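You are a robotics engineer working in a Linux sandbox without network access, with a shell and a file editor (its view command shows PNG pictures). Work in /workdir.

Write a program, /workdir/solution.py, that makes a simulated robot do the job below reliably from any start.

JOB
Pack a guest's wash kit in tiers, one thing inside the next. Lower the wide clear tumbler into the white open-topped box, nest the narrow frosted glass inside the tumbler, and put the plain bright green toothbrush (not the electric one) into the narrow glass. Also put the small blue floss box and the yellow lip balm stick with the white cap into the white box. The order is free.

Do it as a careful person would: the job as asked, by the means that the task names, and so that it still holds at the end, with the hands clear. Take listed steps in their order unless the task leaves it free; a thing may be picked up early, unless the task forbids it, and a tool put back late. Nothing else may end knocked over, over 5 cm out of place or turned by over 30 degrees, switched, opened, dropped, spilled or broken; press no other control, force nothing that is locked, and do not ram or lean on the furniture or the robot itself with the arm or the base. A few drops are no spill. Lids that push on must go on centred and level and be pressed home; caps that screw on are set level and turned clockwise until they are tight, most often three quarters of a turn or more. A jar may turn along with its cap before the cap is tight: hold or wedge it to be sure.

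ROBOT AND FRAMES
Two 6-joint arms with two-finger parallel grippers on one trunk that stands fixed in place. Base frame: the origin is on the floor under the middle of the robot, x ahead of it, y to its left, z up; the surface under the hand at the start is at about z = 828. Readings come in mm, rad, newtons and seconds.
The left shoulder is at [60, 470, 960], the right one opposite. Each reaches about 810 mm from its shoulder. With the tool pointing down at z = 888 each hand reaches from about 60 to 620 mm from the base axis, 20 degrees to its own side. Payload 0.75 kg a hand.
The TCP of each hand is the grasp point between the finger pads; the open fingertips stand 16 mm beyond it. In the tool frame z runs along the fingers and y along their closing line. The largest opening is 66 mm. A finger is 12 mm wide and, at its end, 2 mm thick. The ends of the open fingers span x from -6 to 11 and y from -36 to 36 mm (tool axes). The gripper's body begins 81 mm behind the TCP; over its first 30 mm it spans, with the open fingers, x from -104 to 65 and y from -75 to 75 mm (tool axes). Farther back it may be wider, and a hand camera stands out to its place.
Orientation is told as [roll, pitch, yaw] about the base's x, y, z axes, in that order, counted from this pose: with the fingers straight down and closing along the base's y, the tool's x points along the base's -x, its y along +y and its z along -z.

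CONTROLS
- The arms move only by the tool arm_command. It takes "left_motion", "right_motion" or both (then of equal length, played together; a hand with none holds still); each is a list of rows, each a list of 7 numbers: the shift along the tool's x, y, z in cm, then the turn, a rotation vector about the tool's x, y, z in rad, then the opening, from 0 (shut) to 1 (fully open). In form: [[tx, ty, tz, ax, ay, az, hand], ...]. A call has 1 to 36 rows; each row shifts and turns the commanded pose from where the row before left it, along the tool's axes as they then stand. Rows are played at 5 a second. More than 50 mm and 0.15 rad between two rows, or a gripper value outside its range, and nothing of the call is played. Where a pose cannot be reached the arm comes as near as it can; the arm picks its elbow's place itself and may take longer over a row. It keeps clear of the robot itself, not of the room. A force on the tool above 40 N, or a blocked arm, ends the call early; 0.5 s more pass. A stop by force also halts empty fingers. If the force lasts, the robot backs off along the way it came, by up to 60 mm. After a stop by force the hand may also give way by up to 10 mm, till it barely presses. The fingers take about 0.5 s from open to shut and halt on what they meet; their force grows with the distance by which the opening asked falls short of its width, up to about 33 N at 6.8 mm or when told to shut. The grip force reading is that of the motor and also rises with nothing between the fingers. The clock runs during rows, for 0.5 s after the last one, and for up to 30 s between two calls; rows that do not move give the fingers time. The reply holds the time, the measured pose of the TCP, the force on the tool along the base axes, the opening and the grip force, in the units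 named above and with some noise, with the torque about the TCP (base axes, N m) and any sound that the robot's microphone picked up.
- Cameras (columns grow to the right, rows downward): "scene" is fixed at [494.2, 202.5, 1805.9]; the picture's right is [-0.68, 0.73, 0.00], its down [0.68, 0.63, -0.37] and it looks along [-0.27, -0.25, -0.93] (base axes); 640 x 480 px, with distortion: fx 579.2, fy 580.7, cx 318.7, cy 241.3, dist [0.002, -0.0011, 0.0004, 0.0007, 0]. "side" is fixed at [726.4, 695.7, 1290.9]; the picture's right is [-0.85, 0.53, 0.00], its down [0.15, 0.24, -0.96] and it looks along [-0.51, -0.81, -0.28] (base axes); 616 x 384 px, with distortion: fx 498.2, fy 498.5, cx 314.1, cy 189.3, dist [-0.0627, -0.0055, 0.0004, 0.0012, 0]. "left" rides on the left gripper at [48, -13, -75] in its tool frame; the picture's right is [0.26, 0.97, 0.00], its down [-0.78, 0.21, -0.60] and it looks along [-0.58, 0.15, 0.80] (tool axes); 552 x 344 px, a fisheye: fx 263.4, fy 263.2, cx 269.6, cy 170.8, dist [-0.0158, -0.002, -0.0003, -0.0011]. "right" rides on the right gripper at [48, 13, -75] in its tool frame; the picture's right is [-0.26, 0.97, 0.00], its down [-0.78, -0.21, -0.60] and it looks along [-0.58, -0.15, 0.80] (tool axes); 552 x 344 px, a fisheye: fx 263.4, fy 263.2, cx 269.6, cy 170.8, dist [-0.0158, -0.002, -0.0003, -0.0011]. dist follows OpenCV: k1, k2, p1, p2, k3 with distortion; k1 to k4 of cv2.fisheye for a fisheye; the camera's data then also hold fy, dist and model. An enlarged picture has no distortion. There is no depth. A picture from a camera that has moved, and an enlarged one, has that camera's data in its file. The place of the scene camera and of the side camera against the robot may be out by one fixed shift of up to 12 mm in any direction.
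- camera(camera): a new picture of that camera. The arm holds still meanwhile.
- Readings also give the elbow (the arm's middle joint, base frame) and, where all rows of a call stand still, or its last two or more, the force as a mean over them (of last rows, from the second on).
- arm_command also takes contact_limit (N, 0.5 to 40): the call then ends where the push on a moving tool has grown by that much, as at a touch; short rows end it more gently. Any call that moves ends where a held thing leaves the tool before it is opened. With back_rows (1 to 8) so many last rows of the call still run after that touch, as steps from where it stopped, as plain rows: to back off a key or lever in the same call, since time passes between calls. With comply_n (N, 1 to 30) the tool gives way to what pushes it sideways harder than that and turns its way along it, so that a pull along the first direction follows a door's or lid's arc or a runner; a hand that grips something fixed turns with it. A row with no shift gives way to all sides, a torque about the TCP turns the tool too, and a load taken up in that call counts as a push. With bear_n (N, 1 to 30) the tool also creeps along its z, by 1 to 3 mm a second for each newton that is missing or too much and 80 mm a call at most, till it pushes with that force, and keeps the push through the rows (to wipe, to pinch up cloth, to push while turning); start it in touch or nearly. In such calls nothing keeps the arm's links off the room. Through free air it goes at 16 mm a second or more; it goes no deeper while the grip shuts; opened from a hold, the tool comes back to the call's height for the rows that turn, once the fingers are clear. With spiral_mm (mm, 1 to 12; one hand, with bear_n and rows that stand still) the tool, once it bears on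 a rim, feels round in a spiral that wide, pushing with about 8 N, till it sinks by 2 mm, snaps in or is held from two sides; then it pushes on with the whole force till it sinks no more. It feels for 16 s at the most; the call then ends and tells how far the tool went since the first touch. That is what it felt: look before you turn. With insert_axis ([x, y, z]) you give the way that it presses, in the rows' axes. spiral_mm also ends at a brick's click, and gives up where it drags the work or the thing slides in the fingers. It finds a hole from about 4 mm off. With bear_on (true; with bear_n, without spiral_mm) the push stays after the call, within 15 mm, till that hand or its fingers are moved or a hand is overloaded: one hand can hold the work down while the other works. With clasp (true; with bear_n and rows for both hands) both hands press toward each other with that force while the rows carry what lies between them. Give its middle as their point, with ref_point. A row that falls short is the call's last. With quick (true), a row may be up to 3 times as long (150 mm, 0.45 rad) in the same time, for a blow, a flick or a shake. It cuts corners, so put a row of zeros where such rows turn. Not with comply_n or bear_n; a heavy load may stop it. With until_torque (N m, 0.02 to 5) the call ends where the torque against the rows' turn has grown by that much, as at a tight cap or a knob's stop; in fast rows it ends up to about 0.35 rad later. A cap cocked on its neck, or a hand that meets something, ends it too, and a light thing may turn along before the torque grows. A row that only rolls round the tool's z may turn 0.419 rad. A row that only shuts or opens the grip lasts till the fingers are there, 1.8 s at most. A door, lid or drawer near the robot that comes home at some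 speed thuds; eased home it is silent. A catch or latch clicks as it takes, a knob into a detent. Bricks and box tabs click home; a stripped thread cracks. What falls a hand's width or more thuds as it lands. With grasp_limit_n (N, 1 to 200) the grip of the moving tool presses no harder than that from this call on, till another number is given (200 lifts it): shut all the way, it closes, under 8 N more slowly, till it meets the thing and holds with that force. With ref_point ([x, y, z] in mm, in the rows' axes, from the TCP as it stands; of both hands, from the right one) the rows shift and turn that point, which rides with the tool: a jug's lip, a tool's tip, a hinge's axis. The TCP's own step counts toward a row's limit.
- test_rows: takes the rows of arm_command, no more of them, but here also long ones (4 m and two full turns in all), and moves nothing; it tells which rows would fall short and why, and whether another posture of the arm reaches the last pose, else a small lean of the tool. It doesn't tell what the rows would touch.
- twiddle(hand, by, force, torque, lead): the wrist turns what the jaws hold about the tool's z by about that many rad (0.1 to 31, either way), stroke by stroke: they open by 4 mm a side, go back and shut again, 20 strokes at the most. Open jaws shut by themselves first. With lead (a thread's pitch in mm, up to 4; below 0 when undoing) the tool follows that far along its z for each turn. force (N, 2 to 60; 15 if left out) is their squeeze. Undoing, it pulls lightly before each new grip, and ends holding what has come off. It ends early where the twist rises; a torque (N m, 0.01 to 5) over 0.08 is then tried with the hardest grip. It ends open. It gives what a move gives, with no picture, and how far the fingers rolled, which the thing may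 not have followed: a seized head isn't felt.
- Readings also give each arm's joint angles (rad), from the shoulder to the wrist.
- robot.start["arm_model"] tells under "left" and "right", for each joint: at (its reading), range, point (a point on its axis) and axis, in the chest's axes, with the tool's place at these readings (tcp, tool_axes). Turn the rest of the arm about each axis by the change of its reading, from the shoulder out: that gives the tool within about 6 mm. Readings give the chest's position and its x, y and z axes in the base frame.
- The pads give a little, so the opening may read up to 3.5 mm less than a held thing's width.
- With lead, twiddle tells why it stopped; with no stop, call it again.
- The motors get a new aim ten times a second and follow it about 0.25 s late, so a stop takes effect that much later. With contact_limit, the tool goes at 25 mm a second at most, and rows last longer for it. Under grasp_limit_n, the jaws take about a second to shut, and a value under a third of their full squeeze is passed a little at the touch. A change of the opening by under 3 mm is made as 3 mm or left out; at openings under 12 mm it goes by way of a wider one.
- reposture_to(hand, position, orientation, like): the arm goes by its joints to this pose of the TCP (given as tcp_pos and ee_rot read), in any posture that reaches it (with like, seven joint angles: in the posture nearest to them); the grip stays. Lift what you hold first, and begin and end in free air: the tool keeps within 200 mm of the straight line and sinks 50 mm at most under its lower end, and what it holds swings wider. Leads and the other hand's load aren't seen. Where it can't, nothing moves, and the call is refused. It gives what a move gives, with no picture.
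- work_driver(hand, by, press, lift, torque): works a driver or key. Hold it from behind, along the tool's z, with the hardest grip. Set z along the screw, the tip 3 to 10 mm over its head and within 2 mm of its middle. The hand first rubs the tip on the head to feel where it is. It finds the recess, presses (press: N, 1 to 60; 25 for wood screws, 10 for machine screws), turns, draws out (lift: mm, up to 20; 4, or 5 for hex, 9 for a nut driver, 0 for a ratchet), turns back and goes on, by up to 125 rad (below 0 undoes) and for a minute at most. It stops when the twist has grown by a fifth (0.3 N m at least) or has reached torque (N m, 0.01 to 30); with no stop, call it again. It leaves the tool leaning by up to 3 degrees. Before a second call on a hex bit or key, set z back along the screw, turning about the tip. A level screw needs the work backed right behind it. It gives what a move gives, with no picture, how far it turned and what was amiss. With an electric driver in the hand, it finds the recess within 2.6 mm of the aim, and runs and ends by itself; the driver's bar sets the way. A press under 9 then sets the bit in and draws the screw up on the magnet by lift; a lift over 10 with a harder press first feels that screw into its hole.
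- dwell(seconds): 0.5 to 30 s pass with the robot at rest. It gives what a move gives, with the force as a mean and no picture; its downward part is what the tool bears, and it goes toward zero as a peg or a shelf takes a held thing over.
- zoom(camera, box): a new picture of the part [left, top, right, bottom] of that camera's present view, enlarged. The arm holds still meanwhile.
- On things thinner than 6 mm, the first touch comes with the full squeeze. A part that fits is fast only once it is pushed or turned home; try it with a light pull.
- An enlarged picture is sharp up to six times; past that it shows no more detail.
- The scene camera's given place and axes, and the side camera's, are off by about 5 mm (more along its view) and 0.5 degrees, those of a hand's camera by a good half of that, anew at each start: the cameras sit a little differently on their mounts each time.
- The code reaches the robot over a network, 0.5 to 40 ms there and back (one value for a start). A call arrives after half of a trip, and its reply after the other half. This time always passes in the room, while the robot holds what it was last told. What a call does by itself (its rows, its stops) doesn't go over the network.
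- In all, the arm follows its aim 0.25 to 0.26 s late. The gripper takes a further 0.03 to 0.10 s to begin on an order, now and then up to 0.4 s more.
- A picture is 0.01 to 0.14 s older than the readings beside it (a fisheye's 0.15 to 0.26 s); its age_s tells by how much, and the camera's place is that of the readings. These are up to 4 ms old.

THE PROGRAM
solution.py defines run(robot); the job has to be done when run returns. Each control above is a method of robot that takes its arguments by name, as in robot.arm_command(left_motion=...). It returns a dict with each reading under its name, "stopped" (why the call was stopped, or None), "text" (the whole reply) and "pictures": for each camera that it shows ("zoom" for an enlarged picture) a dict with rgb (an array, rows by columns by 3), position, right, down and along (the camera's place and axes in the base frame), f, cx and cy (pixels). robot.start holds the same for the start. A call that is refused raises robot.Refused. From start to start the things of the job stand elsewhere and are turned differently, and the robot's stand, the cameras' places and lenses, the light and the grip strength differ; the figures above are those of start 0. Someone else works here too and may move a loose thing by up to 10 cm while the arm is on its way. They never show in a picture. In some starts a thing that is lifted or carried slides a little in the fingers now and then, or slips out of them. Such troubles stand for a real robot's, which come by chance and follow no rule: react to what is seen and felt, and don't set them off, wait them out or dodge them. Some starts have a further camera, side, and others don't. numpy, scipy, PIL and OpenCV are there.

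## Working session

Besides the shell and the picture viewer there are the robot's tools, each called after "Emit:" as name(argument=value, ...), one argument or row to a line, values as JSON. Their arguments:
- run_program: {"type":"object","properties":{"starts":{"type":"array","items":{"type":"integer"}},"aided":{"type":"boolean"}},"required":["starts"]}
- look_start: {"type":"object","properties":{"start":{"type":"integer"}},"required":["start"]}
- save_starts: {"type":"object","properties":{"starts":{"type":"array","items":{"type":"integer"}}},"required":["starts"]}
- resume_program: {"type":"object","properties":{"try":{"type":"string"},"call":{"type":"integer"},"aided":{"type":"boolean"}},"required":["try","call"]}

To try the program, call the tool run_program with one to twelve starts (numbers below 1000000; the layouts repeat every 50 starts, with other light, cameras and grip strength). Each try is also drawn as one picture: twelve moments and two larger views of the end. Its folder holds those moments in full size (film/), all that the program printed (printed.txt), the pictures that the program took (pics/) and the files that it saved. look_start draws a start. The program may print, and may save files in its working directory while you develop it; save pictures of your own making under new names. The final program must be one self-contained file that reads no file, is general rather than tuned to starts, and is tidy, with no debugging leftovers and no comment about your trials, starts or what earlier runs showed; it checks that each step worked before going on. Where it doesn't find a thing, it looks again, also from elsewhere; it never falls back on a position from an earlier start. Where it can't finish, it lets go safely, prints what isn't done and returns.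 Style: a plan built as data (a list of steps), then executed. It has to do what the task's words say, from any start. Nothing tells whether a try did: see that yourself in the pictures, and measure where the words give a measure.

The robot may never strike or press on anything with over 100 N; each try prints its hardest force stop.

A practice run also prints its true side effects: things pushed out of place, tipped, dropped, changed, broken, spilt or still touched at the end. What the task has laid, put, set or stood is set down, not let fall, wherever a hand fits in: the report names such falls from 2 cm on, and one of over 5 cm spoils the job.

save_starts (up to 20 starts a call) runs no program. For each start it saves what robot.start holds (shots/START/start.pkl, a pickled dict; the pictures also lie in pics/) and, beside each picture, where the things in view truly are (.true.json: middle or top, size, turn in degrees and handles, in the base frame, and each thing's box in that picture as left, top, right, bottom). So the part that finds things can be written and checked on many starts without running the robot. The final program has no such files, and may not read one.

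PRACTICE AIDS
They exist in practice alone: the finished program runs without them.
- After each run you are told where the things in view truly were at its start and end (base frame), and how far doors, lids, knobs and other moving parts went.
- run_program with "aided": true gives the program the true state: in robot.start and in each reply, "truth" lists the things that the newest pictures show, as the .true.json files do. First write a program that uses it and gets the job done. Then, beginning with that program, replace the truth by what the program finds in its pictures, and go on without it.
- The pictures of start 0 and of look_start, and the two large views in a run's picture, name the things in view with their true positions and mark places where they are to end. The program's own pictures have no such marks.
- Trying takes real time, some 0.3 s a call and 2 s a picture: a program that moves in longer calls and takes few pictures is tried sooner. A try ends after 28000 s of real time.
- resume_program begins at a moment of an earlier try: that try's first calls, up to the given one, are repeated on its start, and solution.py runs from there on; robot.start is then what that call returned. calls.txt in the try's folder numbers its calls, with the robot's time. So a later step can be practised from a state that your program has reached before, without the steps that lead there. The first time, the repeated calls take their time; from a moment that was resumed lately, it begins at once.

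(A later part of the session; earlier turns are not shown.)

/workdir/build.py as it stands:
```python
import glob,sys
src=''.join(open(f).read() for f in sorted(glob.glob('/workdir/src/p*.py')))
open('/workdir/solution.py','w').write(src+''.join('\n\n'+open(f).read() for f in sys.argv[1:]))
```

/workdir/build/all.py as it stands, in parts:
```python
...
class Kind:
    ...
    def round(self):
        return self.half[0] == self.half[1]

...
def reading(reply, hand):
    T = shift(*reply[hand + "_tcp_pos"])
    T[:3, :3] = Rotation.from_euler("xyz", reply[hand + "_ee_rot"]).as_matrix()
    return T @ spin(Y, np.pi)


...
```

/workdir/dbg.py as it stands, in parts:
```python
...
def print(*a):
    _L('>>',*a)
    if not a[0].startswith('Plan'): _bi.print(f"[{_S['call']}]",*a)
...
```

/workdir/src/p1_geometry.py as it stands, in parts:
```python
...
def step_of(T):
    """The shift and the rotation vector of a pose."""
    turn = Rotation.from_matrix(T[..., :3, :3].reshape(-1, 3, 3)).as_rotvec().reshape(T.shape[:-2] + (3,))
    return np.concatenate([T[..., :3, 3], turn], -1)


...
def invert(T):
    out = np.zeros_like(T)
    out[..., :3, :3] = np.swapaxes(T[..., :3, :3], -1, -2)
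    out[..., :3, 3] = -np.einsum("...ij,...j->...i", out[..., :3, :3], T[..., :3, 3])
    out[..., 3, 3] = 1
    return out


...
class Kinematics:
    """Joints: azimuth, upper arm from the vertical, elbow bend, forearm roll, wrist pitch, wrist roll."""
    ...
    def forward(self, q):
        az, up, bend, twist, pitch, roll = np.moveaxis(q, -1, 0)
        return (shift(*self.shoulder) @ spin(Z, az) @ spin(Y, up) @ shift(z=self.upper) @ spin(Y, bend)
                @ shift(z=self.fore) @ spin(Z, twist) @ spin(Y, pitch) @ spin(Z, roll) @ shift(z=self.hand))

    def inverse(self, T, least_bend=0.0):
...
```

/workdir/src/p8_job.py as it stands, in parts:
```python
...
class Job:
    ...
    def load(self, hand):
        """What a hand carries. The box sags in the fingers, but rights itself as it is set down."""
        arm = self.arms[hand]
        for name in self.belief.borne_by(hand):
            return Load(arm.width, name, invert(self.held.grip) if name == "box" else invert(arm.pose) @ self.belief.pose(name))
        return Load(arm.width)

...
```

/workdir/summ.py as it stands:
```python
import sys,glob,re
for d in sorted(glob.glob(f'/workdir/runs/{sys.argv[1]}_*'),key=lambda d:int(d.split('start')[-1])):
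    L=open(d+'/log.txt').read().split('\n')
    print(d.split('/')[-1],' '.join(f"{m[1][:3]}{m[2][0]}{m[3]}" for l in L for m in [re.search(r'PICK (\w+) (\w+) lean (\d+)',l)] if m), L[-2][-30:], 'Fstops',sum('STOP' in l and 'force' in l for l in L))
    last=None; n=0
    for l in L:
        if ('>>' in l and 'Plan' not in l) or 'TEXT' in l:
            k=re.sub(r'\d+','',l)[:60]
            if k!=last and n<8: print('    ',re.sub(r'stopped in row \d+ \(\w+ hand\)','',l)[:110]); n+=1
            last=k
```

```bash
cd /workdir && python3 summ.py 014; grep -n "put the white box back" runs/014_start6/log.txt | head -5; awk '/PICK box/{c++} c>=2' runs/014_start6/log.txt | cut -c1-220 | head -70
```

```text
014_start2 boxr30 tuml30 tumr10 flol30 flor0 balr10 glar20 boxr20 brur60 453 619s] END real 1908 cpu 75 Fstops 0
     [453 619s] >> The wash kit is packed.
014_start3 boxl30 tuml0 flol0 balr30 ball20 glar30 glal20 boxl20 brur70 420 611s] END real 1923 cpu 62 Fstops 0
     [420 611s] >> The wash kit is packed.
014_start6 boxr50 boxl30 tuml0 flol0 balr50 ball10 glar40 glal30 boxl40 488 782s] END real 2706 cpu 77 Fstops 45
     [416 616s] >> Trouble: the left arm : the force on the tool passed its limit at 40 N (the readings are from af
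     [488 782s] >> Not done: put the toothbrush into the narrow glass; put the white box back
014_start13 boxr40 tuml30 tumr20 flol60 flor0 balr10 glar40 boxr30 brur70 443 647s] END real 1930 cpu 66 Fstops 0
     [443 647s] >> The wash kit is packed.
014_start15 boxl50 tuml0 flol0 balr30 ball20 glar30 glal20 boxl40 brul70 brul70 brul70 brul70 brur70 38 799s] END real 2303 cpu 105 Fstops 0
     [55 114s] >> Trouble: the floss box is not where it was
     [288 428s] >> Trouble: the toothbrush is not where it was
     [414 595s] >> Trouble: the left hand does not get to its aim
     [538 799s] >> The wash kit is packed.
014_start16 boxl50 tuml10 flol0 balr30 ball20 boxl50 glar40 brur70 brur70 432 630s] END real 1888 cpu 76 Fstops 1
     [328 473s] >> Trouble: the right hand does not get to its aim
     [369 534s] >> Trouble: the toothbrush is not where it was
     [432 630s] >> The wash kit is packed.
014_start17 boxl40 tuml0 tuml0 flol0 balr30 ball10 glar30 glal10 boxl30 boxl40 brur70 85 707s] END real 2103 cpu 103 Fstops 0
     [86 157s] >> Trouble: the left arm : the held thing left the tool; the commanded pose is now the measured one
     [382 560s] TEXT heard: thud
     [382 560s] >> Trouble: the left arm : the held thing left the tool; the commanded pose is now the measured one
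     [485 707s] >> The wash kit is packed.
014_start19 boxr50 tuml30 tumr10 tumr10 tumr20 flol30 flor0 balr10 glar20 boxr40 brur70 40 795s] END real 2379 cpu 180 Fstops 0
     [147 225s] >> Trouble: the narrow glass is not where it was
     [166 238s] >> Trouble: the lip balm is not where it was
     [210 312s] >> Trouble: the tumbler is not where it was
     [540 795s] >> The wash kit is packed.
014_start20 boxr40 tuml0 tuml0 tumr20 tumr20 flol30 flor0 balr10 glar20 boxr40 brur70 66 756s] END real 2093 cpu 116 Fstops 0
     [85 163s] >> Trouble: the left arm : the held thing left the tool; the commanded pose is now the measured one
     [144 276s] >> Trouble: the right arm : the held thing left the tool; the commanded pose is now the measured on
     [466 756s] >> The wash kit is packed.
014_start21 boxr20 tuml20 tumr20 flol20 flor0 flor0 boxr40 flol0 balr30 ball10 boxl10 glar40 brur70 5 1107s] END real 3158 cpu 260 Fstops 0
     [190 321s] >> Trouble: the toothbrush is not where it was
     [217 395s] >> Trouble: the white box is not where it was
     [665 1107s] >> The wash kit is packed.
014_start22 boxl30 tuml0 flol0 balr30 ball20 glar30 glal30 boxl20 brur70 471 688s] END real 2069 cpu 79 Fstops 0
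     [273 406s] >> Trouble: the toothbrush is not where it was
     [423 621s] >> Trouble: the white box is not where it was
     [471 688s] >> The wash kit is packed.
014_start23 boxr40 tuml0 flol0 balr40 ball10 glar40 boxl40 brul70 406 618s] END real 1877 cpu 68 Fstops 0
     [406 618s] >> The wash kit is packed.
16:[30 63s] >> Plan: move the white box to where it is easier to take; bring the white box within reach; put the tumbler into the white box; put the floss box into the white box; move the lip balm to where it is easier to take; put the lip balm into the white box; move the narrow glass to where it is easier to take; put the narrow glass into the tumbler; put the white box back; put the toothbrush into the narrow glass
265:[405 595s] PLACE put the white box back
275:[418 619s] PLACE put the white box back
349:[488 782s] >> Not done: put the toothbrush into the narrow glass; put the white box back
[72 132s] PICK box left lean 30 cost 1.8 from [441.2   4.  828. ] to [460. 300. 828.]
[76 142s]   fingers 25 -> 25.0
[78 149s]   fit l box:0.5/1.00 bal:1.0/0.92 bru:0.6/0.75 jump 1.1 
[79 149s]   fit s box:0.9/0.98 jump 0.1 
[81 151s]   fit l box:0.5/0.92 gla:0.6/0.38? bru:0.6/0.80 jump 1.8 
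[82 151s]   fit s box:0.8/0.97 jump 0.1 
[83 153s]   settle [0.2 0.7 0.3] 0.2
[84 153s]   fit l box:0.5/0.93 gla:0.5/0.13! bru:0.6/0.71 jump 0.5 
[85 153s]   fit s box:0.8/0.99 jump 0.0 
[86 153s]   fit s gla:1.0/0.89 jump 0.1 
[88 156s]   lower [ 0.8 -1.   0.7] F [3.0, -1.9, 6.6]
[89 157s]   settle [-0.7  0.6 -0.9] 0.3
[90 159s]   fingers 0 -> 3.5
[92 160s]   fit l box:0.3/0.59 bru:0.6/0.89 jump 2.1  held [437.2   6.8 894. ] tilt 1.5 true [436.0, 1.0, 894.0] 1
[93 160s]   fit s box:0.8/0.99 jump 0.7  held [437.4   6.2 894.1] tilt 0.6 true [436.0, 1.0, 895.0] 1
[93 160s] PLACE bring the white box within reach
[96 172s]   fit l box:0.3/0.67 tum:0.4/0.92 jump 0.9  held [458.2 297.7 982.5] tilt 0.9 true [460.0, 292.0, 981.0] 1
[97 172s]   fit s box:0.7/0.86 jump 0.3  held [458.2 297.6 982.3] tilt 0.9 true [460.0, 292.0, 981.0] 1
[100 175s]   fit l box:0.3/0.79 tum:1.0/0.85 jump 0.9  held [457.4 297.8 909.6] tilt 0.3 true [461.0, 292.0, 908.0] 1
[101 175s]   fit s box:0.6/0.88 jump 1.1  held [458.2 297.7 909.7] tilt 0.2 true [460.0, 292.0, 908.0] 0
[103 178s]   settle [-0.4 -1.1  0. ] 0.2
[104 180s]   lower [ 0.4 -1.2  1.4] F [0.1, -1.5, 6.0]
[108 184s]   lower [ 2.2 -2.   7.8] F [1.5, -3.2, 13.4]
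[108 184s] LETGO box [462.8 296.  828.3]
[109 186s]   fingers 25 -> 25.6
[111 188s]   fit l box:0.5/0.80 tum:0.8/0.93 jump 2.3 
[112 188s]   fit s box:0.7/0.80 jump 0.4 
[112 188s] PICK tumbler left lean 0 cost 2.6 from [444.6 159.6 828. ] to [487.2 291.1 832. ]
[114 190s]   fingers 29 -> 29.4
[116 196s]   fit l box:0.4/0.76 tum:0.8/0.92 flo:0.4/0.46? jump 0.6 
[117 197s]   settle [0.4 0.  0.5] 0.4
[118 197s]   fit l box:0.4/0.57 tum:0.8/0.92 flo:0.4/0.54? jump 0.5 
[120 200s]   lower [ 0.5 -1.1  1.3] F [2.3, -0.9, 5.4]
[123 204s]   settle [0.7 0.2 0.1] 0.4
[124 205s]   fingers 0 -> 3.8
[126 207s]   fit l box:0.3/0.24? tum:0.8/0.69 flo:0.4/0.52? jump 2.1  held [443.6 162.  902.3] tilt 1.8 true [442.0, 157.0, 903.0] 3
[126 207s] PLACE put the tumbler into the white box
[129 209s]   fit s box:0.5/0.77 jump 0.2 
[129 209s]   low until [423.5 201.8 940.7] of [ 451.2  302.2 1060.1]
[131 212s]   fit l box:0.7/0.78 tum:0.8/0.80 jump 1.0  held [ 472.1  227.5 1019.1] tilt 0.7 true [470.0, 223.0, 1019.0] 4
[132 212s]   fit s box:0.8/0.89 jump 0.2 
[135 215s]   fit l box:0.8/0.65 tum:0.8/0.80 jump 1.2  held [ 486.7  292.5 1017. ] tilt 1.1 true [486.0, 287.0, 1017.0] 4
[136 215s]   fit s box:1.0/0.86 jump 0.2 
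[137 216s]   settle [-0.3  0.5  0.6] 0.4
[138 216s]   fit l box:0.8/0.60 tum:0.8/0.78 jump 0.8  held [ 485.9  291.1 1015.6] tilt 0.1 true [484.0, 285.0, 1015.0] 3
[139 216s]   fit s box:1.0/0.88 jump 0.1 
[141 219s]   settle [-0.6 -0.7  0.7] 0.1
[145 224s]   lower [-0.4 -0.  -0.3] F [15.4, -7.2, 3.3]
[147 226s]   settle [-0.6  0.2 -0.3] 0.1
[151 233s]   lower [ 0.2 -0.2  1. ] F [1.6, -0.4, 3.9]
[155 237s]   lower [ 1.2 -2.2  6.5] F [3.6, -3.8, 13.2]
[155 237s] LETGO tumbler [489.7 287.8 831.3]
[156 240s]   fingers 15 -> 15.0
[158 242s]   fit l box:0.5/0.74 tum:0.8/0.92 jump 3.3 
[158 242s] PICK floss left lean 0 cost 6.2 from [366.7 133.2 828. ] to [415.3 285.2 841. ]
[160 245s]   fingers 44 -> 43.8
[163 254s]   fit l box:0.3/0.81 gla:0.7/0.03! flo:1.0/0.98 bal:1.0/0.98 bru:0.6/0.42? jump 1.5 
[164 254s]   fit s gla:1.0/0.87 jump 0.1 
[166 256s]   fit l box:0.2/0.89? flo:1.0/0.87 bal:1.0/0.60 bru:0.6/0.61 jump 2.0 
[167 258s]   settle [0.6 0.1 1.5] 0.4
[168 258s]   fit l flo:1.0/0.81 bal:0.8/0.83 bru:0.6/0.86 jump 1.2 
[170 261s]   lower [0.4 0.2 1.2] F [2.5, -2.3, 6.0]
[171 262s]   settle [-0.5 -0.7 -0.8] 0.2
[172 264s]   fingers 0 -> 17.0
[174 266s]   fit l flo:1.0/0.83 bal:0.7/0.84 bru:0.4/0.92 jump 1.4  held [365.3 133.2 886.7] tilt 1.9 true [365.0, 129.0, 886.0] 2
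[174 266s] PLACE put the floss box into the white box
[176 270s]   low until [398.4 185.7 913.3] of [ 427.   316.4 1026.7]
[178 275s]   fit l box:0.9/0.66 tum:0.8/0.46? gla:0.8/0.00! flo:1.0/0.81 bal:0.8/0.72 bru:0.8/0.80 jump 0.8  held [ 417.3  264.8 1023.3] tilt 7.7 true [417.0, 260.0, 1023.0] 7
[179 275s]   fit s box:0.7/0.90 jump 0.2 
[180 275s]   fit s gla:1.0/0.89 jump 0.1 
```

```bash
cd /workdir && awk '/PICK box/{c++} c>=2' runs/014_start17/log.txt | cut -c1-220 | head -50
```

```text
[365 542s] PICK box left lean 30 cost 4.2 from [421.2 301.3 828. ] to [486.8   6.7 828. ]
[367 542s]   fit s box:0.5/0.91 jump 0.0 
[368 544s]   fingers 25 -> 24.9
[370 547s]   fit l box:0.7/0.90 tum:0.8/0.65 gla:1.0/0.34? flo:0.4/0.52? bal:0.5/0.78 jump 0.3 
[371 547s]   fit s box:0.5/0.71 jump 0.1 
[372 548s]   settle [-0.6 -0.7 -0.5] 0.3
[373 548s]   fit l box:0.6/0.74 tum:0.7/0.61 gla:1.0/0.32? flo:0.3/0.87? bal:0.4/0.78 jump 0.2 
[374 548s]   fit s box:0.5/0.70 jump 0.1 
[376 551s]   lower [-0.4 -0.4  0.3] F [2.7, -3.7, 7.5]
[377 552s]   settle [-0.8  1.  -0.8] 0.3
[378 553s]   fingers 0 -> 3.6
[380 555s]   fit l box:0.5/0.96 tum:0.5/0.43? gla:0.7/0.30? jump 3.1  held [420.3 301.9 893.4] tilt 1.2 true [422.0, 301.0, 893.0] 2
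[381 555s]   fit s box:0.4/0.71 jump 0.6  held [420.1 301.8 893.9] tilt 1.5 true [422.0, 301.0, 893.0] 2
[381 555s] PLACE put the white box back
[382 560s] STOP stopped in row 16 (left hand): the held thing left the tool; the commanded pose is now the measured one [413.2, 213.0, 1104.7] w 0.0
[382 560s] TEXT heard: thud
[382 560s] >> Trouble: the left arm stopped in row 16 (left hand): the held thing left the tool; the commanded pose is now the measured one
[383 561s]   fingers 15 -> 15.0
[386 565s]   fit s box:0.8/0.80 jump 1.0 
[386 565s] >> Plan: put the white box back; put the toothbrush into the narrow glass
[386 565s] PICK box left lean 40 cost 6.1 from [430.5 200.3 828. ] to [489.3  -7.4 828. ]
[388 570s]   fingers 25 -> 25.1
[390 575s]   fit l box:0.5/0.78 tum:0.7/0.70 gla:1.0/0.30? jump 1.3 
[391 575s]   fit s box:0.8/0.78 jump 0.1 
[393 577s]   fit l box:0.6/0.69 tum:0.7/0.51? gla:1.0/0.44? flo:0.2/0.08? bal:0.2/0.00? jump 0.3 
[394 577s]   fit s box:0.6/0.74 jump 0.1 
[395 578s]   settle [-0.3 -0.4  1.5] 0.1
[396 578s]   fit l box:0.6/0.75 tum:0.7/0.46? gla:1.0/0.40? jump 0.4 
[397 578s]   fit s box:0.7/0.69 jump 0.1 
[399 582s]   lower [0.6 0.2 1.3] F [1.5, -3.5, 6.2]
[400 583s]   settle [0.1 0.1 0.6] 0.2
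[401 584s]   fingers 0 -> 3.6
[403 585s]   fit l box:0.4/0.75 gla:0.6/0.11? jump 2.5  held [429.4 201.3 892.6] tilt 0.9 true [431.0, 200.0, 892.0] 1
[404 585s]   fit s box:0.5/0.81 jump 0.7  held [429.4 200.8 893.1] tilt 1.2 true [431.0, 199.0, 892.0] 1
[404 585s] PLACE put the white box back
[407 594s]   fit l box:0.4/0.00! gla:0.8/0.11? jump 0.0  held [443.   92.7 906.8] tilt 1.3 true [443.0, 86.0, 899.0] 7
[408 594s]   fit s box:0.9/0.34! jump 0.0  held [443.   92.7 906.8] tilt 1.3 true [443.0, 86.0, 899.0] 7
[408 594s]   fit s box:0.9/0.94 jump 9.3  held [440.7  87.2 899.6] tilt 8.0 true [443.0, 86.0, 899.0] 7
[411 599s]   fit l box:0.5/0.50? gla:1.0/0.48? jump 0.0  held [483.8 -10.5 899.9] tilt 8.0 true [486.0, -12.0, 900.0] 7
[412 599s]   fit s box:0.7/0.98 jump 0.1  held [483.7 -10.4 899.9] tilt 8.1 true [486.0, -12.0, 900.0] 7
[415 604s]   settle [-0.7  0.9  0.6] 0.4
[416 605s]   lower [1.2 0.1 3.8] F [4.3, -2.6, 3.5]
[420 609s]   lower [-0.6 -2.3  8. ] F [1.1, -1.4, 6.1]
[420 609s] LETGO box [474.2 -15.8 820.9]
[421 611s]   fingers 25 -> 24.6
[423 613s]   fit l box:0.6/0.46? tum:0.5/0.60 gla:1.0/0.27? flo:0.4/0.00? jump 14.7 
[424 613s]   fit s box:0.7/0.97 jump 2.1 
[424 613s] PICK brush right lean 70 cost 3.5 from [369.9 -14.8 833. ] to [507.  -11.4 852. ]
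[428 623s]   fingers 35 -> 34.6
[431 631s]   fit r box:0.8/0.32! gla:1.0/0.34? bru:0.7/1.00 jump 0.5 
```

```bash
cd /workdir && sed -n 250,352p runs/014_start6/log.txt | cut -c1-230; ls runs/014_start17 | grep pkl; ls runs/014_start6 | grep -v jpg
```

```text
[386 569s]   fingers 56 -> 56.3
[388 571s]   fit l box:0.4/0.68 tum:0.8/0.96 gla:1.0/0.67 bru:0.4/0.35! jump 1.1 
[389 571s]   fit s bru:0.8/1.00 jump 0.1 
[389 571s] PICK box left lean 40 cost 10.0 from [463.5 295.4 828. ] to [595.5   4.7 828. ]
[391 575s]   fingers 25 -> 24.6
[394 587s]   fit l box:0.4/0.47? tum:0.6/0.76 gla:1.0/0.23? flo:0.3/1.00 jump 1.0 
[395 587s]   fit s box:0.9/0.87 jump 0.0 
[396 588s]   settle [-0.2  0.6 -0.7] 0.3
[397 588s]   fit l box:0.4/0.80 tum:0.6/0.78 gla:1.0/0.14? flo:0.2/1.00? jump 0.4 
[398 588s]   fit s box:0.9/0.88 jump 0.0 
[400 591s]   lower [ 0.2 -0.5  1. ] F [1.6, -2.4, 5.3]
[401 592s]   settle [0.1 0.7 0.1] 0.1
[402 594s]   fingers 0 -> 3.5
[404 595s]   fit l box:0.3/0.24? gla:0.8/0.39? jump 0.0  held [459.8 295.3 894.6] tilt 1.3 true [460.0, 291.0, 893.0] 2
[405 595s]   fit s box:0.8/0.93 jump 0.4  held [460.2 295.2 894.7] tilt 1.9 true [460.0, 291.0, 893.0] 2
[405 595s] PLACE put the white box back
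[408 606s]   fit l box:0.3/0.15? gla:0.7/0.23? jump 0.0  held [534.9   7.6 904.3] tilt 1.6 true [535.0, 5.0, 899.0] 5
[409 606s]   fit s box:0.9/0.53? jump 0.0  held [534.9   7.6 904.3] tilt 1.6 true [535.0, 5.0, 899.0] 5
[409 606s]   fit s box:0.9/1.00 jump 7.9  held [537.4  10.3 897.3] tilt 4.8 true [535.0, 5.0, 899.0] 5
[412 610s]   fit l box:0.3/0.25? gla:0.9/0.36? jump 0.0  held [598.7   5.2 902.4] tilt 4.1 true [596.0, 0.0, 903.0] 5
[413 610s]   fit s box:0.7/0.98 jump 0.6  held [599.    5.4 901.8] tilt 4.5 true [596.0, 0.0, 903.0] 5
[414 612s] STOP stopped in row 3 (left hand): the force on the tool passed its limit at 40 N (the readings are from after the stop); the commanded pose is now the measured one [604.6, 72.9, 946.6] w 3.5
[415 613s] STOP stopped in row 5 (left hand): the force on the tool passed its limit at 40 N (the readings are from after the stop); the commanded pose is now the measured one [604.9, 73.1, 945.7] w 3.5
[416 616s] STOP stopped in row 10 (left hand): the force on the tool passed its limit at 40 N (the readings are from after the stop); the commanded pose is now the measured one [604.1, 72.4, 945.5] w 3.5
[416 616s] >> Trouble: the left arm stopped in row 10 (left hand): the force on the tool passed its limit at 40 N (the readings are from after the stop); the commanded pose is now the measured one
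[418 619s] PLACE put the white box back
[419 621s] STOP stopped in row 7 (left hand): the force on the tool passed its limit at 40 N (the readings are from after the stop); the commanded pose is now the measured one [604.0, 73.5, 948.2] w 3.5
[420 622s] STOP stopped in row 4 (left hand): the force on the tool passed its limit at 40 N (the readings are from after the stop); the commanded pose is now the measured one [604.2, 75.0, 945.8] w 3.5
[421 623s] STOP stopped in row 4 (left hand): the force on the tool passed its limit at 40 N (the readings are from after the stop); the commanded pose is now the measured one [603.6, 75.5, 945.1] w 3.5
[421 623s] >> Trouble: the left arm stopped in row 4 (left hand): the force on the tool passed its limit at 40 N (the readings are from after the stop); the commanded pose is now the measured one
[423 626s] PLACE set the white box down
[424 628s] STOP stopped in row 2 (left hand): the force on the tool passed its limit at 40 N (the readings are from after the stop); the commanded pose is now the measured one [604.2, 77.7, 957.3] w 3.8
[425 630s] STOP stopped in row 7 (left hand): the force on the tool passed its limit at 40 N (the readings are from after the stop); the commanded pose is now the measured one [604.8, 76.3, 950.2] w 3.5
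[426 631s] STOP stopped in row 5 (left hand): the force on the tool passed its limit at 40 N (the readings are from after the stop); the commanded pose is now the measured one [603.5, 77.0, 948.3] w 3.5
[426 631s] >> Trouble: the left arm stopped in row 5 (left hand): the force on the tool passed its limit at 40 N (the readings are from after the stop); the commanded pose is now the measured one
[428 634s] PLACE set the white box down
[429 636s] STOP stopped in row 7 (left hand): the force on the tool passed its limit at 40 N (the readings are from after the stop); the commanded pose is now the measured one [603.0, 77.9, 953.5] w 3.8
[430 638s] STOP stopped in row 5 (left hand): the force on the tool passed its limit at 40 N (the readings are from after the stop); the commanded pose is now the measured one [602.7, 78.9, 952.1] w 3.8
[431 639s] STOP stopped in row 5 (left hand): the force on the tool passed its limit at 40 N (the readings are from after the stop); the commanded pose is now the measured one [602.0, 80.3, 951.2] w 3.5
[431 639s] >> Trouble: the left arm stopped in row 5 (left hand): the force on the tool passed its limit at 40 N (the readings are from after the stop); the commanded pose is now the measured one
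[433 642s] PLACE set the white box down
[434 645s] STOP stopped in row 13 (left hand): the force on the tool passed its limit at 40 N (the readings are from after the stop); the commanded pose is now the measured one [600.8, 78.9, 954.9] w 3.8
[435 649s] STOP stopped in row 15 (left hand): the force on the tool passed its limit at 40 N (the readings are from after the stop); the commanded pose is now the measured one [599.4, 79.9, 954.4] w 3.8
[436 651s] STOP stopped in row 7 (left hand): the force on the tool passed its limit at 40 N (the readings are from after the stop); the commanded pose is now the measured one [600.3, 80.7, 953.4] w 3.5
[436 651s] >> Trouble: the left arm stopped in row 7 (left hand): the force on the tool passed its limit at 40 N (the readings are from after the stop); the commanded pose is now the measured one
[437 653s] STOP stopped in row 10 (left hand): the force on the tool passed its limit at 40 N (the readings are from after the stop); the commanded pose is now the measured one [599.2, 83.0, 960.6] w 3.8
[438 656s] STOP stopped in row 9 (left hand): the force on the tool passed its limit at 40 N (the readings are from after the stop); the commanded pose is now the measured one [600.4, 82.0, 967.8] w 4.2
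[439 658s] STOP stopped in row 9 (left hand): the force on the tool passed its limit at 40 N (the readings are from after the stop); the commanded pose is now the measured one [600.8, 80.9, 966.5] w 4.2
[439 658s] >> Trouble: the left arm stopped in row 9 (left hand): the force on the tool passed its limit at 40 N (the readings are from after the stop); the commanded pose is now the measured one
[440 658s] PLACE set the white box down
[441 660s] STOP stopped in row 9 (left hand): the force on the tool passed its limit at 40 N (the readings are from after the stop); the commanded pose is now the measured one [599.4, 80.5, 964.4] w 4.2
[442 663s] STOP stopped in row 13 (left hand): the force on the tool passed its limit at 40 N (the readings are from after the stop); the commanded pose is now the measured one [599.6, 81.3, 965.0] w 4.2
[443 666s] STOP stopped in row 11 (left hand): the force on the tool passed its limit at 40 N (the readings are from after the stop); the commanded pose is now the measured one [601.7, 80.6, 972.7] w 4.2
[443 666s] >> Trouble: the left arm stopped in row 11 (left hand): the force on the tool passed its limit at 40 N (the readings are from after the stop); the commanded pose is now the measured one
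[444 666s] PLACE set the white box down
[445 668s] STOP stopped in row 6 (left hand): the force on the tool passed its limit at 40 N (the readings are from after the stop); the commanded pose is now the measured one [602.5, 82.1, 972.6] w 4.2
[446 670s] STOP stopped in row 8 (left hand): the force on the tool passed its limit at 40 N (the readings are from after the stop); the commanded pose is now the measured one [602.0, 82.7, 970.6] w 4.2
[447 671s] STOP stopped in row 5 (left hand): the force on the tool passed its limit at 40 N (the readings are from after the stop); the commanded pose is now the measured one [602.2, 83.1, 974.7] w 4.2
[447 671s] >> Trouble: the left arm stopped in row 5 (left hand): the force on the tool passed its limit at 40 N (the readings are from after the stop); the commanded pose is now the measured one
[448 671s] PLACE set the white box down
[449 673s]   force [-23.8, 21.2, -11.0] bend 0.808
[449 673s] STOP stopped in row 5 (left hand): the force on the tool passed its limit at 40 N (the readings are from after the stop); the commanded pose is now the measured one [601.3, 85.5, 968.7] w 4.5
[450 675s] STOP stopped in row 9 (left hand): the force on the tool passed its limit at 40 N (the readings are from after the stop); the commanded pose is now the measured one [602.2, 85.8, 971.4] w 4.5
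[451 677s] STOP stopped in row 8 (left hand): the force on the tool passed its limit at 40 N (the readings are from after the stop); the commanded pose is now the measured one [600.9, 84.1, 966.7] w 4.5
[451 677s] >> Trouble: the left arm stopped in row 8 (left hand): the force on the tool passed its limit at 40 N (the readings are from after the stop); the commanded pose is now the measured one
[452 677s] PLACE set the white box down
[453 680s] STOP stopped in row 9 (left hand): the force on the tool passed its limit at 40 N (the readings are from after the stop); the commanded pose is now the measured one [600.4, 84.8, 960.7] w 4.2
[454 683s] STOP stopped in row 15 (left hand): the force on the tool passed its limit at 40 N (the readings are from after the stop); the commanded pose is now the measured one [600.0, 84.9, 965.6] w 4.2
[455 686s] STOP stopped in row 12 (left hand): the force on the tool passed its limit at 40 N (the readings are from after the stop); the commanded pose is now the measured one [599.5, 84.7, 961.8] w 4.2
[455 686s] >> Trouble: the left arm stopped in row 12 (left hand): the force on the tool passed its limit at 40 N (the readings are from after the stop); the commanded pose is now the measured one
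[456 686s] PLACE set the white box down
[457 689s] STOP stopped in row 8 (left hand): the force on the tool passed its limit at 40 N (the readings are from after the stop); the commanded pose is now the measured one [598.4, 85.4, 962.3] w 4.2
[458 692s] STOP stopped in row 15 (left hand): the force on the tool passed its limit at 40 N (the readings are from after the stop); the commanded pose is now the measured one [597.9, 84.0, 963.7] w 4.2
[459 695s] STOP stopped in row 11 (left hand): the force on the tool passed its limit at 40 N (the readings are from after the stop); the commanded pose is now the measured one [600.2, 86.0, 963.1] w 4.2
[459 695s] >> Trouble: the left arm stopped in row 11 (left hand): the force on the tool passed its limit at 40 N (the readings are from after the stop); the commanded pose is now the measured one
[460 695s] PLACE set the white box down
[461 696s] STOP stopped in row 6 (left hand): the force on the tool passed its limit at 40 N (the readings are from after the stop); the commanded pose is now the measured one [598.8, 87.8, 956.5] w 3.8
[462 698s] STOP stopped in row 5 (left hand): the force on the tool passed its limit at 40 N (the readings are from after the stop); the commanded pose is now the measured one [599.7, 90.0, 958.4] w 3.8
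[463 702s] STOP stopped in row 15 (left hand): the force on the tool passed its limit at 40 N (the readings are from after the stop); the commanded pose is now the measured one [599.9, 87.6, 960.3] w 3.8
[463 702s] >> Trouble: the left arm stopped in row 15 (left hand): the force on the tool passed its limit at 40 N (the readings are from after the stop); the commanded pose is now the measured one
[464 702s] PLACE set the white box down
[465 704s] STOP stopped in row 8 (left hand): the force on the tool passed its limit at 40 N (the readings are from after the stop); the commanded pose is now the measured one [600.0, 87.8, 959.8] w 3.8
[466 706s] STOP stopped in row 9 (left hand): the force on the tool passed its limit at 40 N (the readings are from after the stop); the commanded pose is now the measured one [599.9, 90.3, 956.9] w 3.8
[467 708s] STOP stopped in row 9 (left hand): the force on the tool passed its limit at 40 N (the readings are from after the stop); the commanded pose is now the measured one [599.3, 89.2, 962.0] w 3.8
[467 708s] >> Trouble: the left arm stopped in row 9 (left hand): the force on the tool passed its limit at 40 N (the readings are from after the stop); the commanded pose is now the measured one
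[468 708s] PLACE set the white box down
[469 710s] STOP stopped in row 4 (left hand): the force on the tool passed its limit at 40 N (the readings are from after the stop); the commanded pose is now the measured one [600.0, 90.4, 961.3] w 3.8
[470 711s] STOP stopped in row 5 (left hand): the force on the tool passed its limit at 40 N (the readings are from after the stop); the commanded pose is now the measured one [599.5, 90.3, 959.7] w 3.8
[471 714s] STOP stopped in row 9 (left hand): the force on the tool passed its limit at 40 N (the readings are from after the stop); the commanded pose is now the measured one [599.0, 89.2, 956.7] w 3.5
[471 714s] >> Trouble: the left arm stopped in row 9 (left hand): the force on the tool passed its limit at 40 N (the readings are from after the stop); the commanded pose is now the measured one
[472 717s] PLACE set the white box down
[473 718s] STOP stopped in row 2 (left hand): the force on the tool passed its limit at 40 N (the readings are from after the stop); the commanded pose is now the measured one [598.6, 90.0, 971.5] w 3.8
[474 719s] STOP stopped in row 4 (left hand): the force on the tool passed its limit at 40 N (the readings are from after the stop); the commanded pose is now the measured one [599.8, 91.7, 966.7] w 3.8
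[475 722s] STOP stopped in row 9 (left hand): the force on the tool passed its limit at 40 N (the readings are from after the stop); the commanded pose is now the measured one [599.3, 91.5, 963.3] w 3.8
[478 730s]   lower [0.3 2.3 3.8] F [2.9, -2.1, -6.0]
[478 730s] LETGO box [600.5  41.6 827.3]
[479 732s]   fingers 25 -> 25.6
[481 739s]   fit l box:0.4/0.49? tum:0.4/0.56 gla:0.8/0.44? jump 11.9 
[482 739s]   fit s box:0.8/0.96 jump 1.2 
[488 782s] >> Not done: put the toothbrush into the narrow glass; put the white box back
[488 782s] END real 2706 cpu 77
plan030.pkl
plan090.pkl
plan386.pkl
calls.txt
film
film.png
log.txt
pics
plan030.pkl
printed.txt
solution.py
```

```bash
cd /workdir && cat t19.py t20.py t12.py
```

```text
from t12 import *
b,c,th,home=load(sys.argv[1]); P=Planner(b,c,float(sys.argv[2]) if len(sys.argv)>2 else 1)
print({n:np.round([*T[:3,3],place_of(T)[2]/DEG,T[2,2]]).tolist() for n,T in th.items()})
todo=[n for n in ("tumbler","floss","balm","glass","brush") if not inside(n,th)]
for n in todo+['box']:
    print(n,[(h[0],np.round(np.sort(P.taking(n,h,g,th)[0])[:3],1).tolist()) for h in HANDS for g in GRIPS[n]])
t0=time.time(); S=P.stations(th,home,todo); print('stations',time.time()-t0)
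im=draw(c,th)[::-1,::-1].copy()
for T,e in S[:6]:
    print(None if T is None else np.round(place_of(T)*[1,1,1/DEG]),e,end=' ')
    if T is not None:
        p=(apply(T,cuboid(75,50,0,0)[:,:,0].reshape(4,3)[[0,1,3,2]])[:,:2]-c.CORNER)/5*4+2
        cv2.polylines(im,[p[:,::-1].astype(np.int32)],True,(0,255,0),1)
    steps=([] if T is None else [setting('box',T,'')])+[packing(n,e) for n in todo[:-1]]+[homing(home),packing('brush',e)]; t=th
    for st in steps:
        t0=time.time(); M=P.moves(st,t); print(st.name[:3],[round(m.cost) for m in M] if M else None,f'{time.time()-t0:.0f}s',end=' | ')
        if not M: break
        for m in M: t=after(m,t)
    print(flush=True)
cv2.imwrite('v/a.png',im[::-1,::-1])
from t12 import *
for f in sys.argv[1:]:
    b,c,th,home=load(f); P=Planner(b,c,1); t0=time.time()
    plan=P.plan(th,home,[n for n in ("tumbler","floss","balm","glass","brush") if not inside(n,th)])
    print(f,f"{time.time()-t0:.0f}s",plan and describe(P,plan,th),flush=True)
from t9 import *
def load(f):
    d=pickle.load(open(f,'rb')); b=Belief(start(0)); b.mean=d['mean']; c=Counter(); c.__dict__.update(d['counter']); c.front=c.CORNER[0]+5*np.median((c.room>0).argmax(0)[(c.room>0).sum(0)>25])
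    for h in HANDS: b.arms[h].__dict__.update(d['arms'][h])
    return b,c,d['things'],d['home']
def draw(c,th):
    im=cv2.cvtColor(cv2.resize((c.room>0).astype(np.uint8)*80+(c.apart>0).astype(np.uint8)*50+(c.apart_above>0).astype(np.uint8)*70,None,fx=4,fy=4,interpolation=0),cv2.COLOR_GRAY2BGR)
    for n,T in th.items():
        for p in (apply(T,BODIES[n].points)[:,:2]-c.CORNER)/5*4+2: cv2.circle(im,(int(p[1]),int(p[0])),1,(0,200,255),-1)
    return im[::-1,::-1].copy()
if __name__=='__main__':
    ims=[]
    for f in sys.argv[1:]:
        b,c,th,home=load(f); ims.append(draw(c,th))
    mont(ims,2,'v/a.png',800)
```

```bash
cd /workdir && sed -n 410,418p runs/014_start6/calls.txt | cut -c1-300; python3 - <<'E'
import pickle
d=pickle.load(open('/workdir/runs/014_start6/plan030.pkl','rb')); print(d['arms'], d['home'])
E
cat > e6.py <<'E'
def run(robot):
    np.set_printoptions(suppress=True,precision=1,linewidth=200)
    log=open('log.txt','w')
    K=Kinematics.__new__(Kinematics); K.__dict__.update(ARM)
    st={'cmd':reading(robot.start,'left')}
    def go(dq,tag,n=2):
        qc=K.inverse(st['cmd'])+np.array(dq)/1000; T=K.forward(qc); s=step_of(invert(st['cmd'])@T)
        r=robot.arm_command(left_motion=[[*(s[:3]/10).tolist(),*s[3:].tolist(),0]]+[[0]*7]*n)
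        R=reading(r,'left'); q=K.inverse(R); st['cmd']=R if r['stopped'] else T
        print(tag,'STOP' if r['stopped'] else '','d',(qc-q)*1000,'q',q*1000,'F',np.array(r['left_contact_force']),'M',r['left_wrist_torque'],'z',r['left_tcp_pos'][2],file=log,flush=True)
    go([0]*6,'rest')
    for tag,dq,n in [('s-',[0,-8,0,0,0,0],14),('s+',[0,8,0,0,0,0],10),('s-',[0,-8,0,0,0,0],4),('e-',[0,0,-6,0,0,0],8),('e+',[0,0,6,0,0,0],12),('e-',[0,0,-6,0,0,0],3),
                     ('p-',[0,0,0,0,-8,0],5),('p+',[0,0,0,0,8,0],8),('p-',[0,0,0,0,-8,0],2),('a-',[-5,0,0,0,0,0],4),('a+',[5,0,0,0,0,0],6),('a-',[-5,0,0,0,0,0],1),
                     ('--',[0,-8,-6,0,0,0],8),('++',[0,8,6,0,0,0],10),('-+',[0,-8,8,0,0,0],12),('+-',[0,6,-8,0,0,0],14)]:
        for _ in range(n): go(dq,tag)
E
python3 - <<'E'
import pickle
d=pickle.load(open('/workdir/runs/014_start6/plan030.pkl','rb')); a=d['arms']['left']
s=open('/workdir/e6.py').read()
open('/workdir/e6b.py','w').write(f"ARM=dict(shoulder=np.array({a['shoulder'].tolist()}),upper={a['upper']},fore={a['fore']},hand={a['hand']})\n"+s)
E
python3 build.py e6b.py; ls runs | tail -3
```

```text
410 609.5 s arm_command
411 609.6 s camera
412 609.7 s camera
413 610.3 s zoom
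414 611.8 s arm_command
415 613.3 s arm_command
416 615.9 s arm_command
417 619.0 s arm_command
418 619.0 s camera
{'left': {'shoulder': array([ 60. , 470.1, 960. ]), 'upper': np.float64(305.885158188494), 'fore': np.float64(299.9868830465759), 'hand': np.float64(199.7130441408372)}, 'right': {'shoulder': array([  60. , -469.9,  960. ]), 'upper': np.float64(305.83253587543624), 'fore': np.float64(300.06807560951904), 'hand': np.float64(199.71264356569918)}} [[ 2.04935681e-01 -9.78775443e-01 -3.19618512e-11  6.15462320e+02]
 [ 9.78775443e-01  2.04935681e-01 -4.89060511e-11 -1.90468929e+01]
 [ 5.44181655e-11 -2.12608802e-11  1.00000000e+00  8.28000000e+02]
 [ 0.00000000e+00  0.00000000e+00  0.00000000e+00  1.00000000e+00]]
014_start23
014_start3
014_start6
```

Emit:
resume_program(
  try="014_start6",
  call=414,
  aided=true,
)

```text
start 6: the program ran to its end; ended at 752 s after 122 calls; force stops 3, the hardest at 40 N; side effects: brush box is still touched; picture: runs/015_start6/film.png
truly, at the start (base frame, mm): rinsing cup middle [445.0, 155.0, 874.0], turned 76.0 degrees; brush box middle [613.0, -21.0, 890.0], turned 78.0 degrees; toothbrush glass middle [500.0, -253.0, 881.0], turned 10.0 degrees; toothbrush middle [384.0, -120.0, 833.0], turned -90.0 degrees; floss box middle [367.0, 129.0, 853.0], turned -78.0 degrees; lip balm middle [430.0, -210.0, 856.0], turned -90.0 degrees; lip balm cap middle [430.0, -210.0, 881.0], turned -90.0 degrees
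truly, at the end (base frame, mm): rinsing cup middle [584.0, -16.0, 878.0], turned 9.0 degrees; brush box middle [593.0, 10.0, 890.0], turned 76.0 degrees; toothbrush glass middle [581.0, -16.0, 897.0], turned -50.0 degrees; toothbrush middle [384.0, -120.0, 833.0], turned -90.0 degrees; floss box middle [622.0, 45.0, 857.0], turned -104.0 degrees; lip balm middle [599.0, 57.0, 860.0], turned 104.0 degrees; lip balm cap middle [599.0, 57.0, 885.0], turned 101.0 degrees; cleaning sponge middle [650.0, 140.0, 843.0]; soap dispenser pump middle [738.0, 170.0, 988.0], slid to -0.0 (shut 0.0, open 14.0); soap dispenser middle [750.0, 170.0, 895.0], turned -90.0 degrees; basin plug middle [750.0, 70.0, 841.0], turned -90.0 degrees; ultraviolet box start button middle [613.0, 290.0, 861.0], slid to -0.0 (shut 0.0, open 3.0); soap bar middle [770.0, -50.0, 841.0], turned -70.0 degrees; ultraviolet box lid middle [684.0, 370.0, 885.0], turned to -0.0 degrees (shut 0.0, open 100.0); ultraviolet box middle [666.0, 370.0, 853.0], turned -90.0 degrees; battery charger middle [920.0, 380.0, 849.0], turned -90.0 degrees
truly, parts that move: ultraviolet box start button slides from 0 (shut) to 3 (open) mm: -0 at the start, -0 to -0 on the way, -0 at the end; soap dispenser pump slides from 0 (shut) to 14 (open) mm: -0 at the start, -0 to -0 on the way, -0 at the end; ultraviolet box lid turns from 0 (shut) to 100 (open) degrees: -0 at the start, -0 to -0 on the way, -0 at the end; top vanity drawer slides from 0 (shut) to 350 (open) mm: 0 at the start, 0 to 0 on the way, 0 at the end; top right bench drawer slides from 0 (shut) to 380 (open) mm: 0 at the start, 0 to 0 on the way, 0 at the end
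```

```bash
cd /workdir && cat > t22.py <<'E'
import re,numpy as np
np.set_printoptions(suppress=True,precision=2,linewidth=200)
rows=[]
for l in open('runs/015_start6/log.txt'):
    v=[np.array(x.replace(',',' ').split(),float) for x in re.findall(r'\[([^\]]*)\]',l)]
    rows.append((l.split()[0],'STOP' in l,*v,float(l.split()[-1])))
for i,r in enumerate(rows):
    if i%2==0 or r[1]: print(r[0],'S' if r[1] else ' ',np.round(r[2][[0,1,2,4]]).astype(int),np.round(r[3][[0,1,2,4]]).astype(int),np.round(r[4]).astype(int),round(r[6]))
D=np.array([r[2] for r in rows if not r[1]]); F=np.array([r[4] for r in rows if not r[1]])
A=np.c_[D,np.ones(len(D))]; c,*_=np.linalg.lstsq(A,F,rcond=None); print(c, (A@c-F).std(0))
E
python3 t22.py
```

```text
rest   [ 0 -1  0  0] [-719 1006  648  885] [ 1  0 -1] 946
s-   [ -2 -17  12 -14] [-717 1007  636  899] [ 7 -7 -2] 949
s-   [ -1 -32   9 -15] [-718 1006  639  900] [-1  3 -9] 948
s-   [ -1 -47   9 -14] [-718 1005  639  899] [ 29 -26  -4] 949
s- S [  0 -63   7 -16] [-720 1005  642  901] [ 8 -8  2] 948
s-   [ -1 -14  -4  -3] [-719 1003  645  904] [-2  1 -5] 948
s-   [  0 -31   2  -6] [-720 1004  640  907] [ 12 -11  -4] 949
s-   [  0 -43  -5   0] [-720 1000  647  901] [ 28 -26  -4] 950
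s+   [  1 -25  -7  -1] [-720  998  649  902] [ 8 -8 -5] 950
s+   [  0 -10  -5  -4] [-720  999  647  905] [-4  3 -6] 949
s+   [ 0  5 -8 -1] [-720  999  649  902] [-9  8 -2] 948
s+   [-2 14 -2 -2] [-718 1006  643  903] [-11  11  -1] 946
s+   [-2 20  8 -6] [-718 1017  633  908] [-20  19  -1] 943
s-   [-4  3 10 -5] [-716 1017  631  907] [-1  2  1] 943
s-   [-3 -9  2  2] [-716 1013  640  899] [ 8 -6  0] 943
e-   [-2 -8 -8 -1] [-718 1013  637  902] [ 7 -6 -1] 944
e-   [-1 -8 -7 -6] [-719 1013  625  907] [-11  10  -7] 948
e-   [  0  -9  -7 -10] [-720 1014  613  911] [-16  14  -9] 953
e-   [  0 -10  -6 -11] [-720 1015  600  912] [-7  5 -5] 957
e+   [  0 -10  -8  -4] [-720 1015  614  905] [-9 10 -8] 952
e+   [ -1 -11  -1  -7] [-719 1016  618  908] [-6  4 -6] 949
e+   [ -3 -11  -2   0] [-717 1015  631  901] [ 13 -10  -1] 945
e+   [-4 -7 -1  5] [-716 1012  643  896] [ 24 -20   4] 944
e+   [-3 -2  0  9] [-717 1006  653  892] [ 23 -19   6] 943
e+   [-3  2  6 10] [-717 1002  660  892] [ 3 -1  0] 944
e-   [-1  2  0 -3] [-718 1002  654  905] [-18  17  -6] 944
p-   [ -1   1   3 -11] [-718 1004  644  904] [-12  11  -3] 947
p-   [ -2  -2   1 -12] [-718 1007  646  889] [-10  11  -3] 946
p-   [  1  -1   1 -18] [-720 1006  646  879] [-16  14  -4] 948
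p+   [ 0 -2 -4  1] [-720 1007  651  876] [-14  14  -5] 945
p+   [ 0 -2 -3  4] [-720 1007  651  889] [-6  4 -3] 944
p+   [ 0 -1 -3  7] [-719 1005  651  902] [-13  11  -7] 944
p+   [ 0 -2  6 -2] [-720 1007  641  927] [-16  14  -6] 944
p-   [-1 -2  2 -5] [-719 1006  645  914] [ 8 -8  3] 944
a-   [-10  -3   7 -10] [-720 1008  641  919] [-16  16  -6] 944
a-   [-10  -2   4  -6] [-730 1007  643  915] [ 7 -4  1] 944
a+   [-1 -4  7 -8] [-728 1009  640  918] [ 12 -12   2] 944
a+   [ 9 -4  7 -8] [-728 1009  640  917] [-8  4 -4] 944
a+   [ 5 -4  8 -8] [-715 1009  640  917] [-16  14  -6] 944
--   [  1 -11   0  -5] [-716 1008  642  914] [ 7 -7  1] 944
--   [  1 -26  -9  -4] [-716 1006  638  914] [ 7 -7 -4] 947
--   [  2 -42 -11  -7] [-716 1007  628  916] [ 13 -12  -8] 951
--   [  1 -55 -10 -12] [-716 1004  616  921] [  1  -1 -16] 957
++ S [  1 -55 -21  -1] [-716 1004  626  910] [10 -8  1] 954
++   [-1 11  9 -4] [-715 1008  629  914] [ 4 -3  3] 950
++   [-4 23 13 -1] [-712 1013  637  911] [-6  7  4] 943
++   [-4 40 20  7] [-712 1012  643  903] [ 15 -12  18] 943
++   [-2 54 34  5] [-714 1014  640  905] [ 2 -1 20] 943
-+   [-1 53 49  4] [-715 1015  639  907] [12 -9 24] 943
-+   [ 0 48 43 14] [-716 1003  661  896] [ 20 -16  19] 943
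-+   [ 0 43 42 13] [-716  992  678  897] [ 19 -16  20] 943
-+   [ 1 34 48 11] [-717  986  688  899] [ 20 -15  16] 943
-+   [ 1 31 43 10] [-716  973  709  900] [ 17 -15  15] 943
-+   [ 0 26 41 10] [-716  961  727  900] [ 18 -16  14] 943
+-   [ 0 33 28  9] [-716  953  740  901] [-6  7  5] 943
+-   [ 0 40 23 -2] [-716  958  729  912] [-2  2 13] 943
+-   [-2 44 20  0] [-714  966  716  910] [-18  16   9] 943
+-   [ -2  41  32 -12] [-714  981  689  922] [-18  16   8] 943
+-   [-2 49 18 -4] [-714  984  686  914] [-16  16  12] 943
+-   [-2 44 31 -6] [-714 1002  657  916] [-19  17  11] 943
+-   [ -1  45  34 -14] [-715 1013  638  924] [-11  10  15] 943
[[-0.97  0.58 -0.29]
 [-0.54  0.47  0.14]
 [ 0.64 -0.57  0.24]
 [-0.47  0.35 -0.23]
 [ 1.22 -1.08  0.27]
 [-0.3   0.28 -0.14]
 [-1.64  1.7  -1.03]] [8.58 7.86 3.34]
```

```bash
cd /workdir && awk -F'[][ ]' '$2>=396 && $2<=416' runs/014_start15/log.txt | cut -c1-200; echo; awk -F'[][ ]' '$2>=312 && $2<=336' runs/014_start16/log.txt | cut -c1-200; grep -h "PICK box" runs/014_*/log.txt | awk '{print $5,$7,$9}' | tr '\n' ';'
```

```text
[396 571s]   lower [ 0.5 -0.9 10. ] F [3.1, -2.2, 3.5]
[396 571s] LETGO box [553.2  32.3 824.4]
[397 572s]   fingers 25 -> 24.6
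[399 574s]   fit l box:0.6/0.56 tum:0.7/0.69 gla:1.0/0.41? flo:0.3/0.82 bru:0.6/0.75 jump 5.0 
[400 574s]   fit s box:0.8/0.88 jump 0.5 
[400 574s] PICK brush left lean 70 cost 5.8 from [423.8 -67.  833. ] to [581.9  34.2 852. ]
[402 577s]   fingers 35 -> 34.6
[404 583s]   fit l box:0.7/0.43? gla:1.0/0.53? bru:0.7/0.96 jump 0.4 
[406 585s]   fit l box:0.6/0.47? bru:0.9/0.91 jump 1.6 
[407 588s]   settle [ 0.  -0.1 -0.1] 0.1
[408 588s]   fit l box:0.4/0.68 bru:0.9/0.89 jump 0.6 
[410 591s]   lower [-0.6 -0.4  5.8] F [-1.3, 0.9, 11.1]
[414 595s] >> Trouble: the left hand does not get to its aim

[312 458s]   fit s box:1.0/0.95 jump 0.1 
[313 458s]   fit s gla:0.9/0.47? jump 0.0  held [ 466.9  -76.8 1049.5] tilt 9.8 true [465.0, -79.0, 1048.0] 8
[313 458s]   fit s gla:0.8/0.44? jump 0.0  held [ 466.9  -76.8 1049.5] tilt 9.8 true [465.0, -79.0, 1048.0] 8
[313 458s]   fit r gla:0.9/0.33! jump 0.0  held [ 466.9  -76.8 1049.5] tilt 9.8 true [465.0, -79.0, 1048.0] 8
[313 458s]   fit r gla:1.0/0.42? jump 0.0  held [ 466.9  -76.8 1049.5] tilt 9.8 true [465.0, -79.0, 1048.0] 8
[314 463s]   force [-25.4, -19.3, -13.3] bend 0.492
[316 463s]   fit s bru:0.6/0.68 jump 0.1 
[317 463s]   fit r box:0.3/0.52? gla:1.0/0.65 jump 2.6  held [ 503.   -19.5 1027.5] tilt 2.9 true [502.0, -24.0, 1027.0] 2
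[318 463s]   fit s box:0.8/0.75 jump 0.0 
[322 468s]   force [28.6, 23.0, 9.1] bend 0.492
[322 468s]   settle [-5.2 -3.   1.2] 0.5
[323 468s]   fit r box:0.3/0.68 gla:1.0/0.56 jump 0.8  held [ 500.1  -25.  1023.6] tilt 0.5 true [499.0, -30.0, 1023.0] 1
[324 468s]   fit s box:0.9/0.76 jump 0.0 
[326 471s]   force [-24.8, -19.4, -13.3] bend 0.469
[328 473s]   force [26.3, 20.6, 6.4] bend 0.475
[328 473s] >> Trouble: the right hand does not get to its aim
[330 473s]   fit s bru:0.7/0.63 jump 0.1 
[330 473s] PLACE put the narrow glass into the tumbler
[331 476s]   force [28.8, 25.0, 9.5] bend 0.672
[332 476s]   low until [ 504.2  -25.4 1073.8] of [ 505.2  -26.4 1080. ]
[335 477s]   fit r box:0.3/0.76 gla:1.0/0.60 jump 0.9  held [ 504.7  -23.3 1028.2] tilt 0.4 true [503.0, -29.0, 1028.0] 2
[336 477s]   fit s box:0.9/0.77 jump 0.0 
right 40 2.6;right 30 3.8;left 50 3.0;left 40 4.5;left 50 3.9;left 50 6.7;left 40 2.6;left 30 4.2;left 40 6.1;right 50 4.0;right 40 5.1;right 30 2.0;right 20 12.9;right 40 2.5;right 40 4.9;right 20 2.2;right 40 19.2;left 10 3.3;left 30 1.8;left 20 3.7;right 40 2.4;left 40 11.1;left 30 1.9;left 20 9.9;right 50 8.7;left 30 1.8;left 40 10.0;
```

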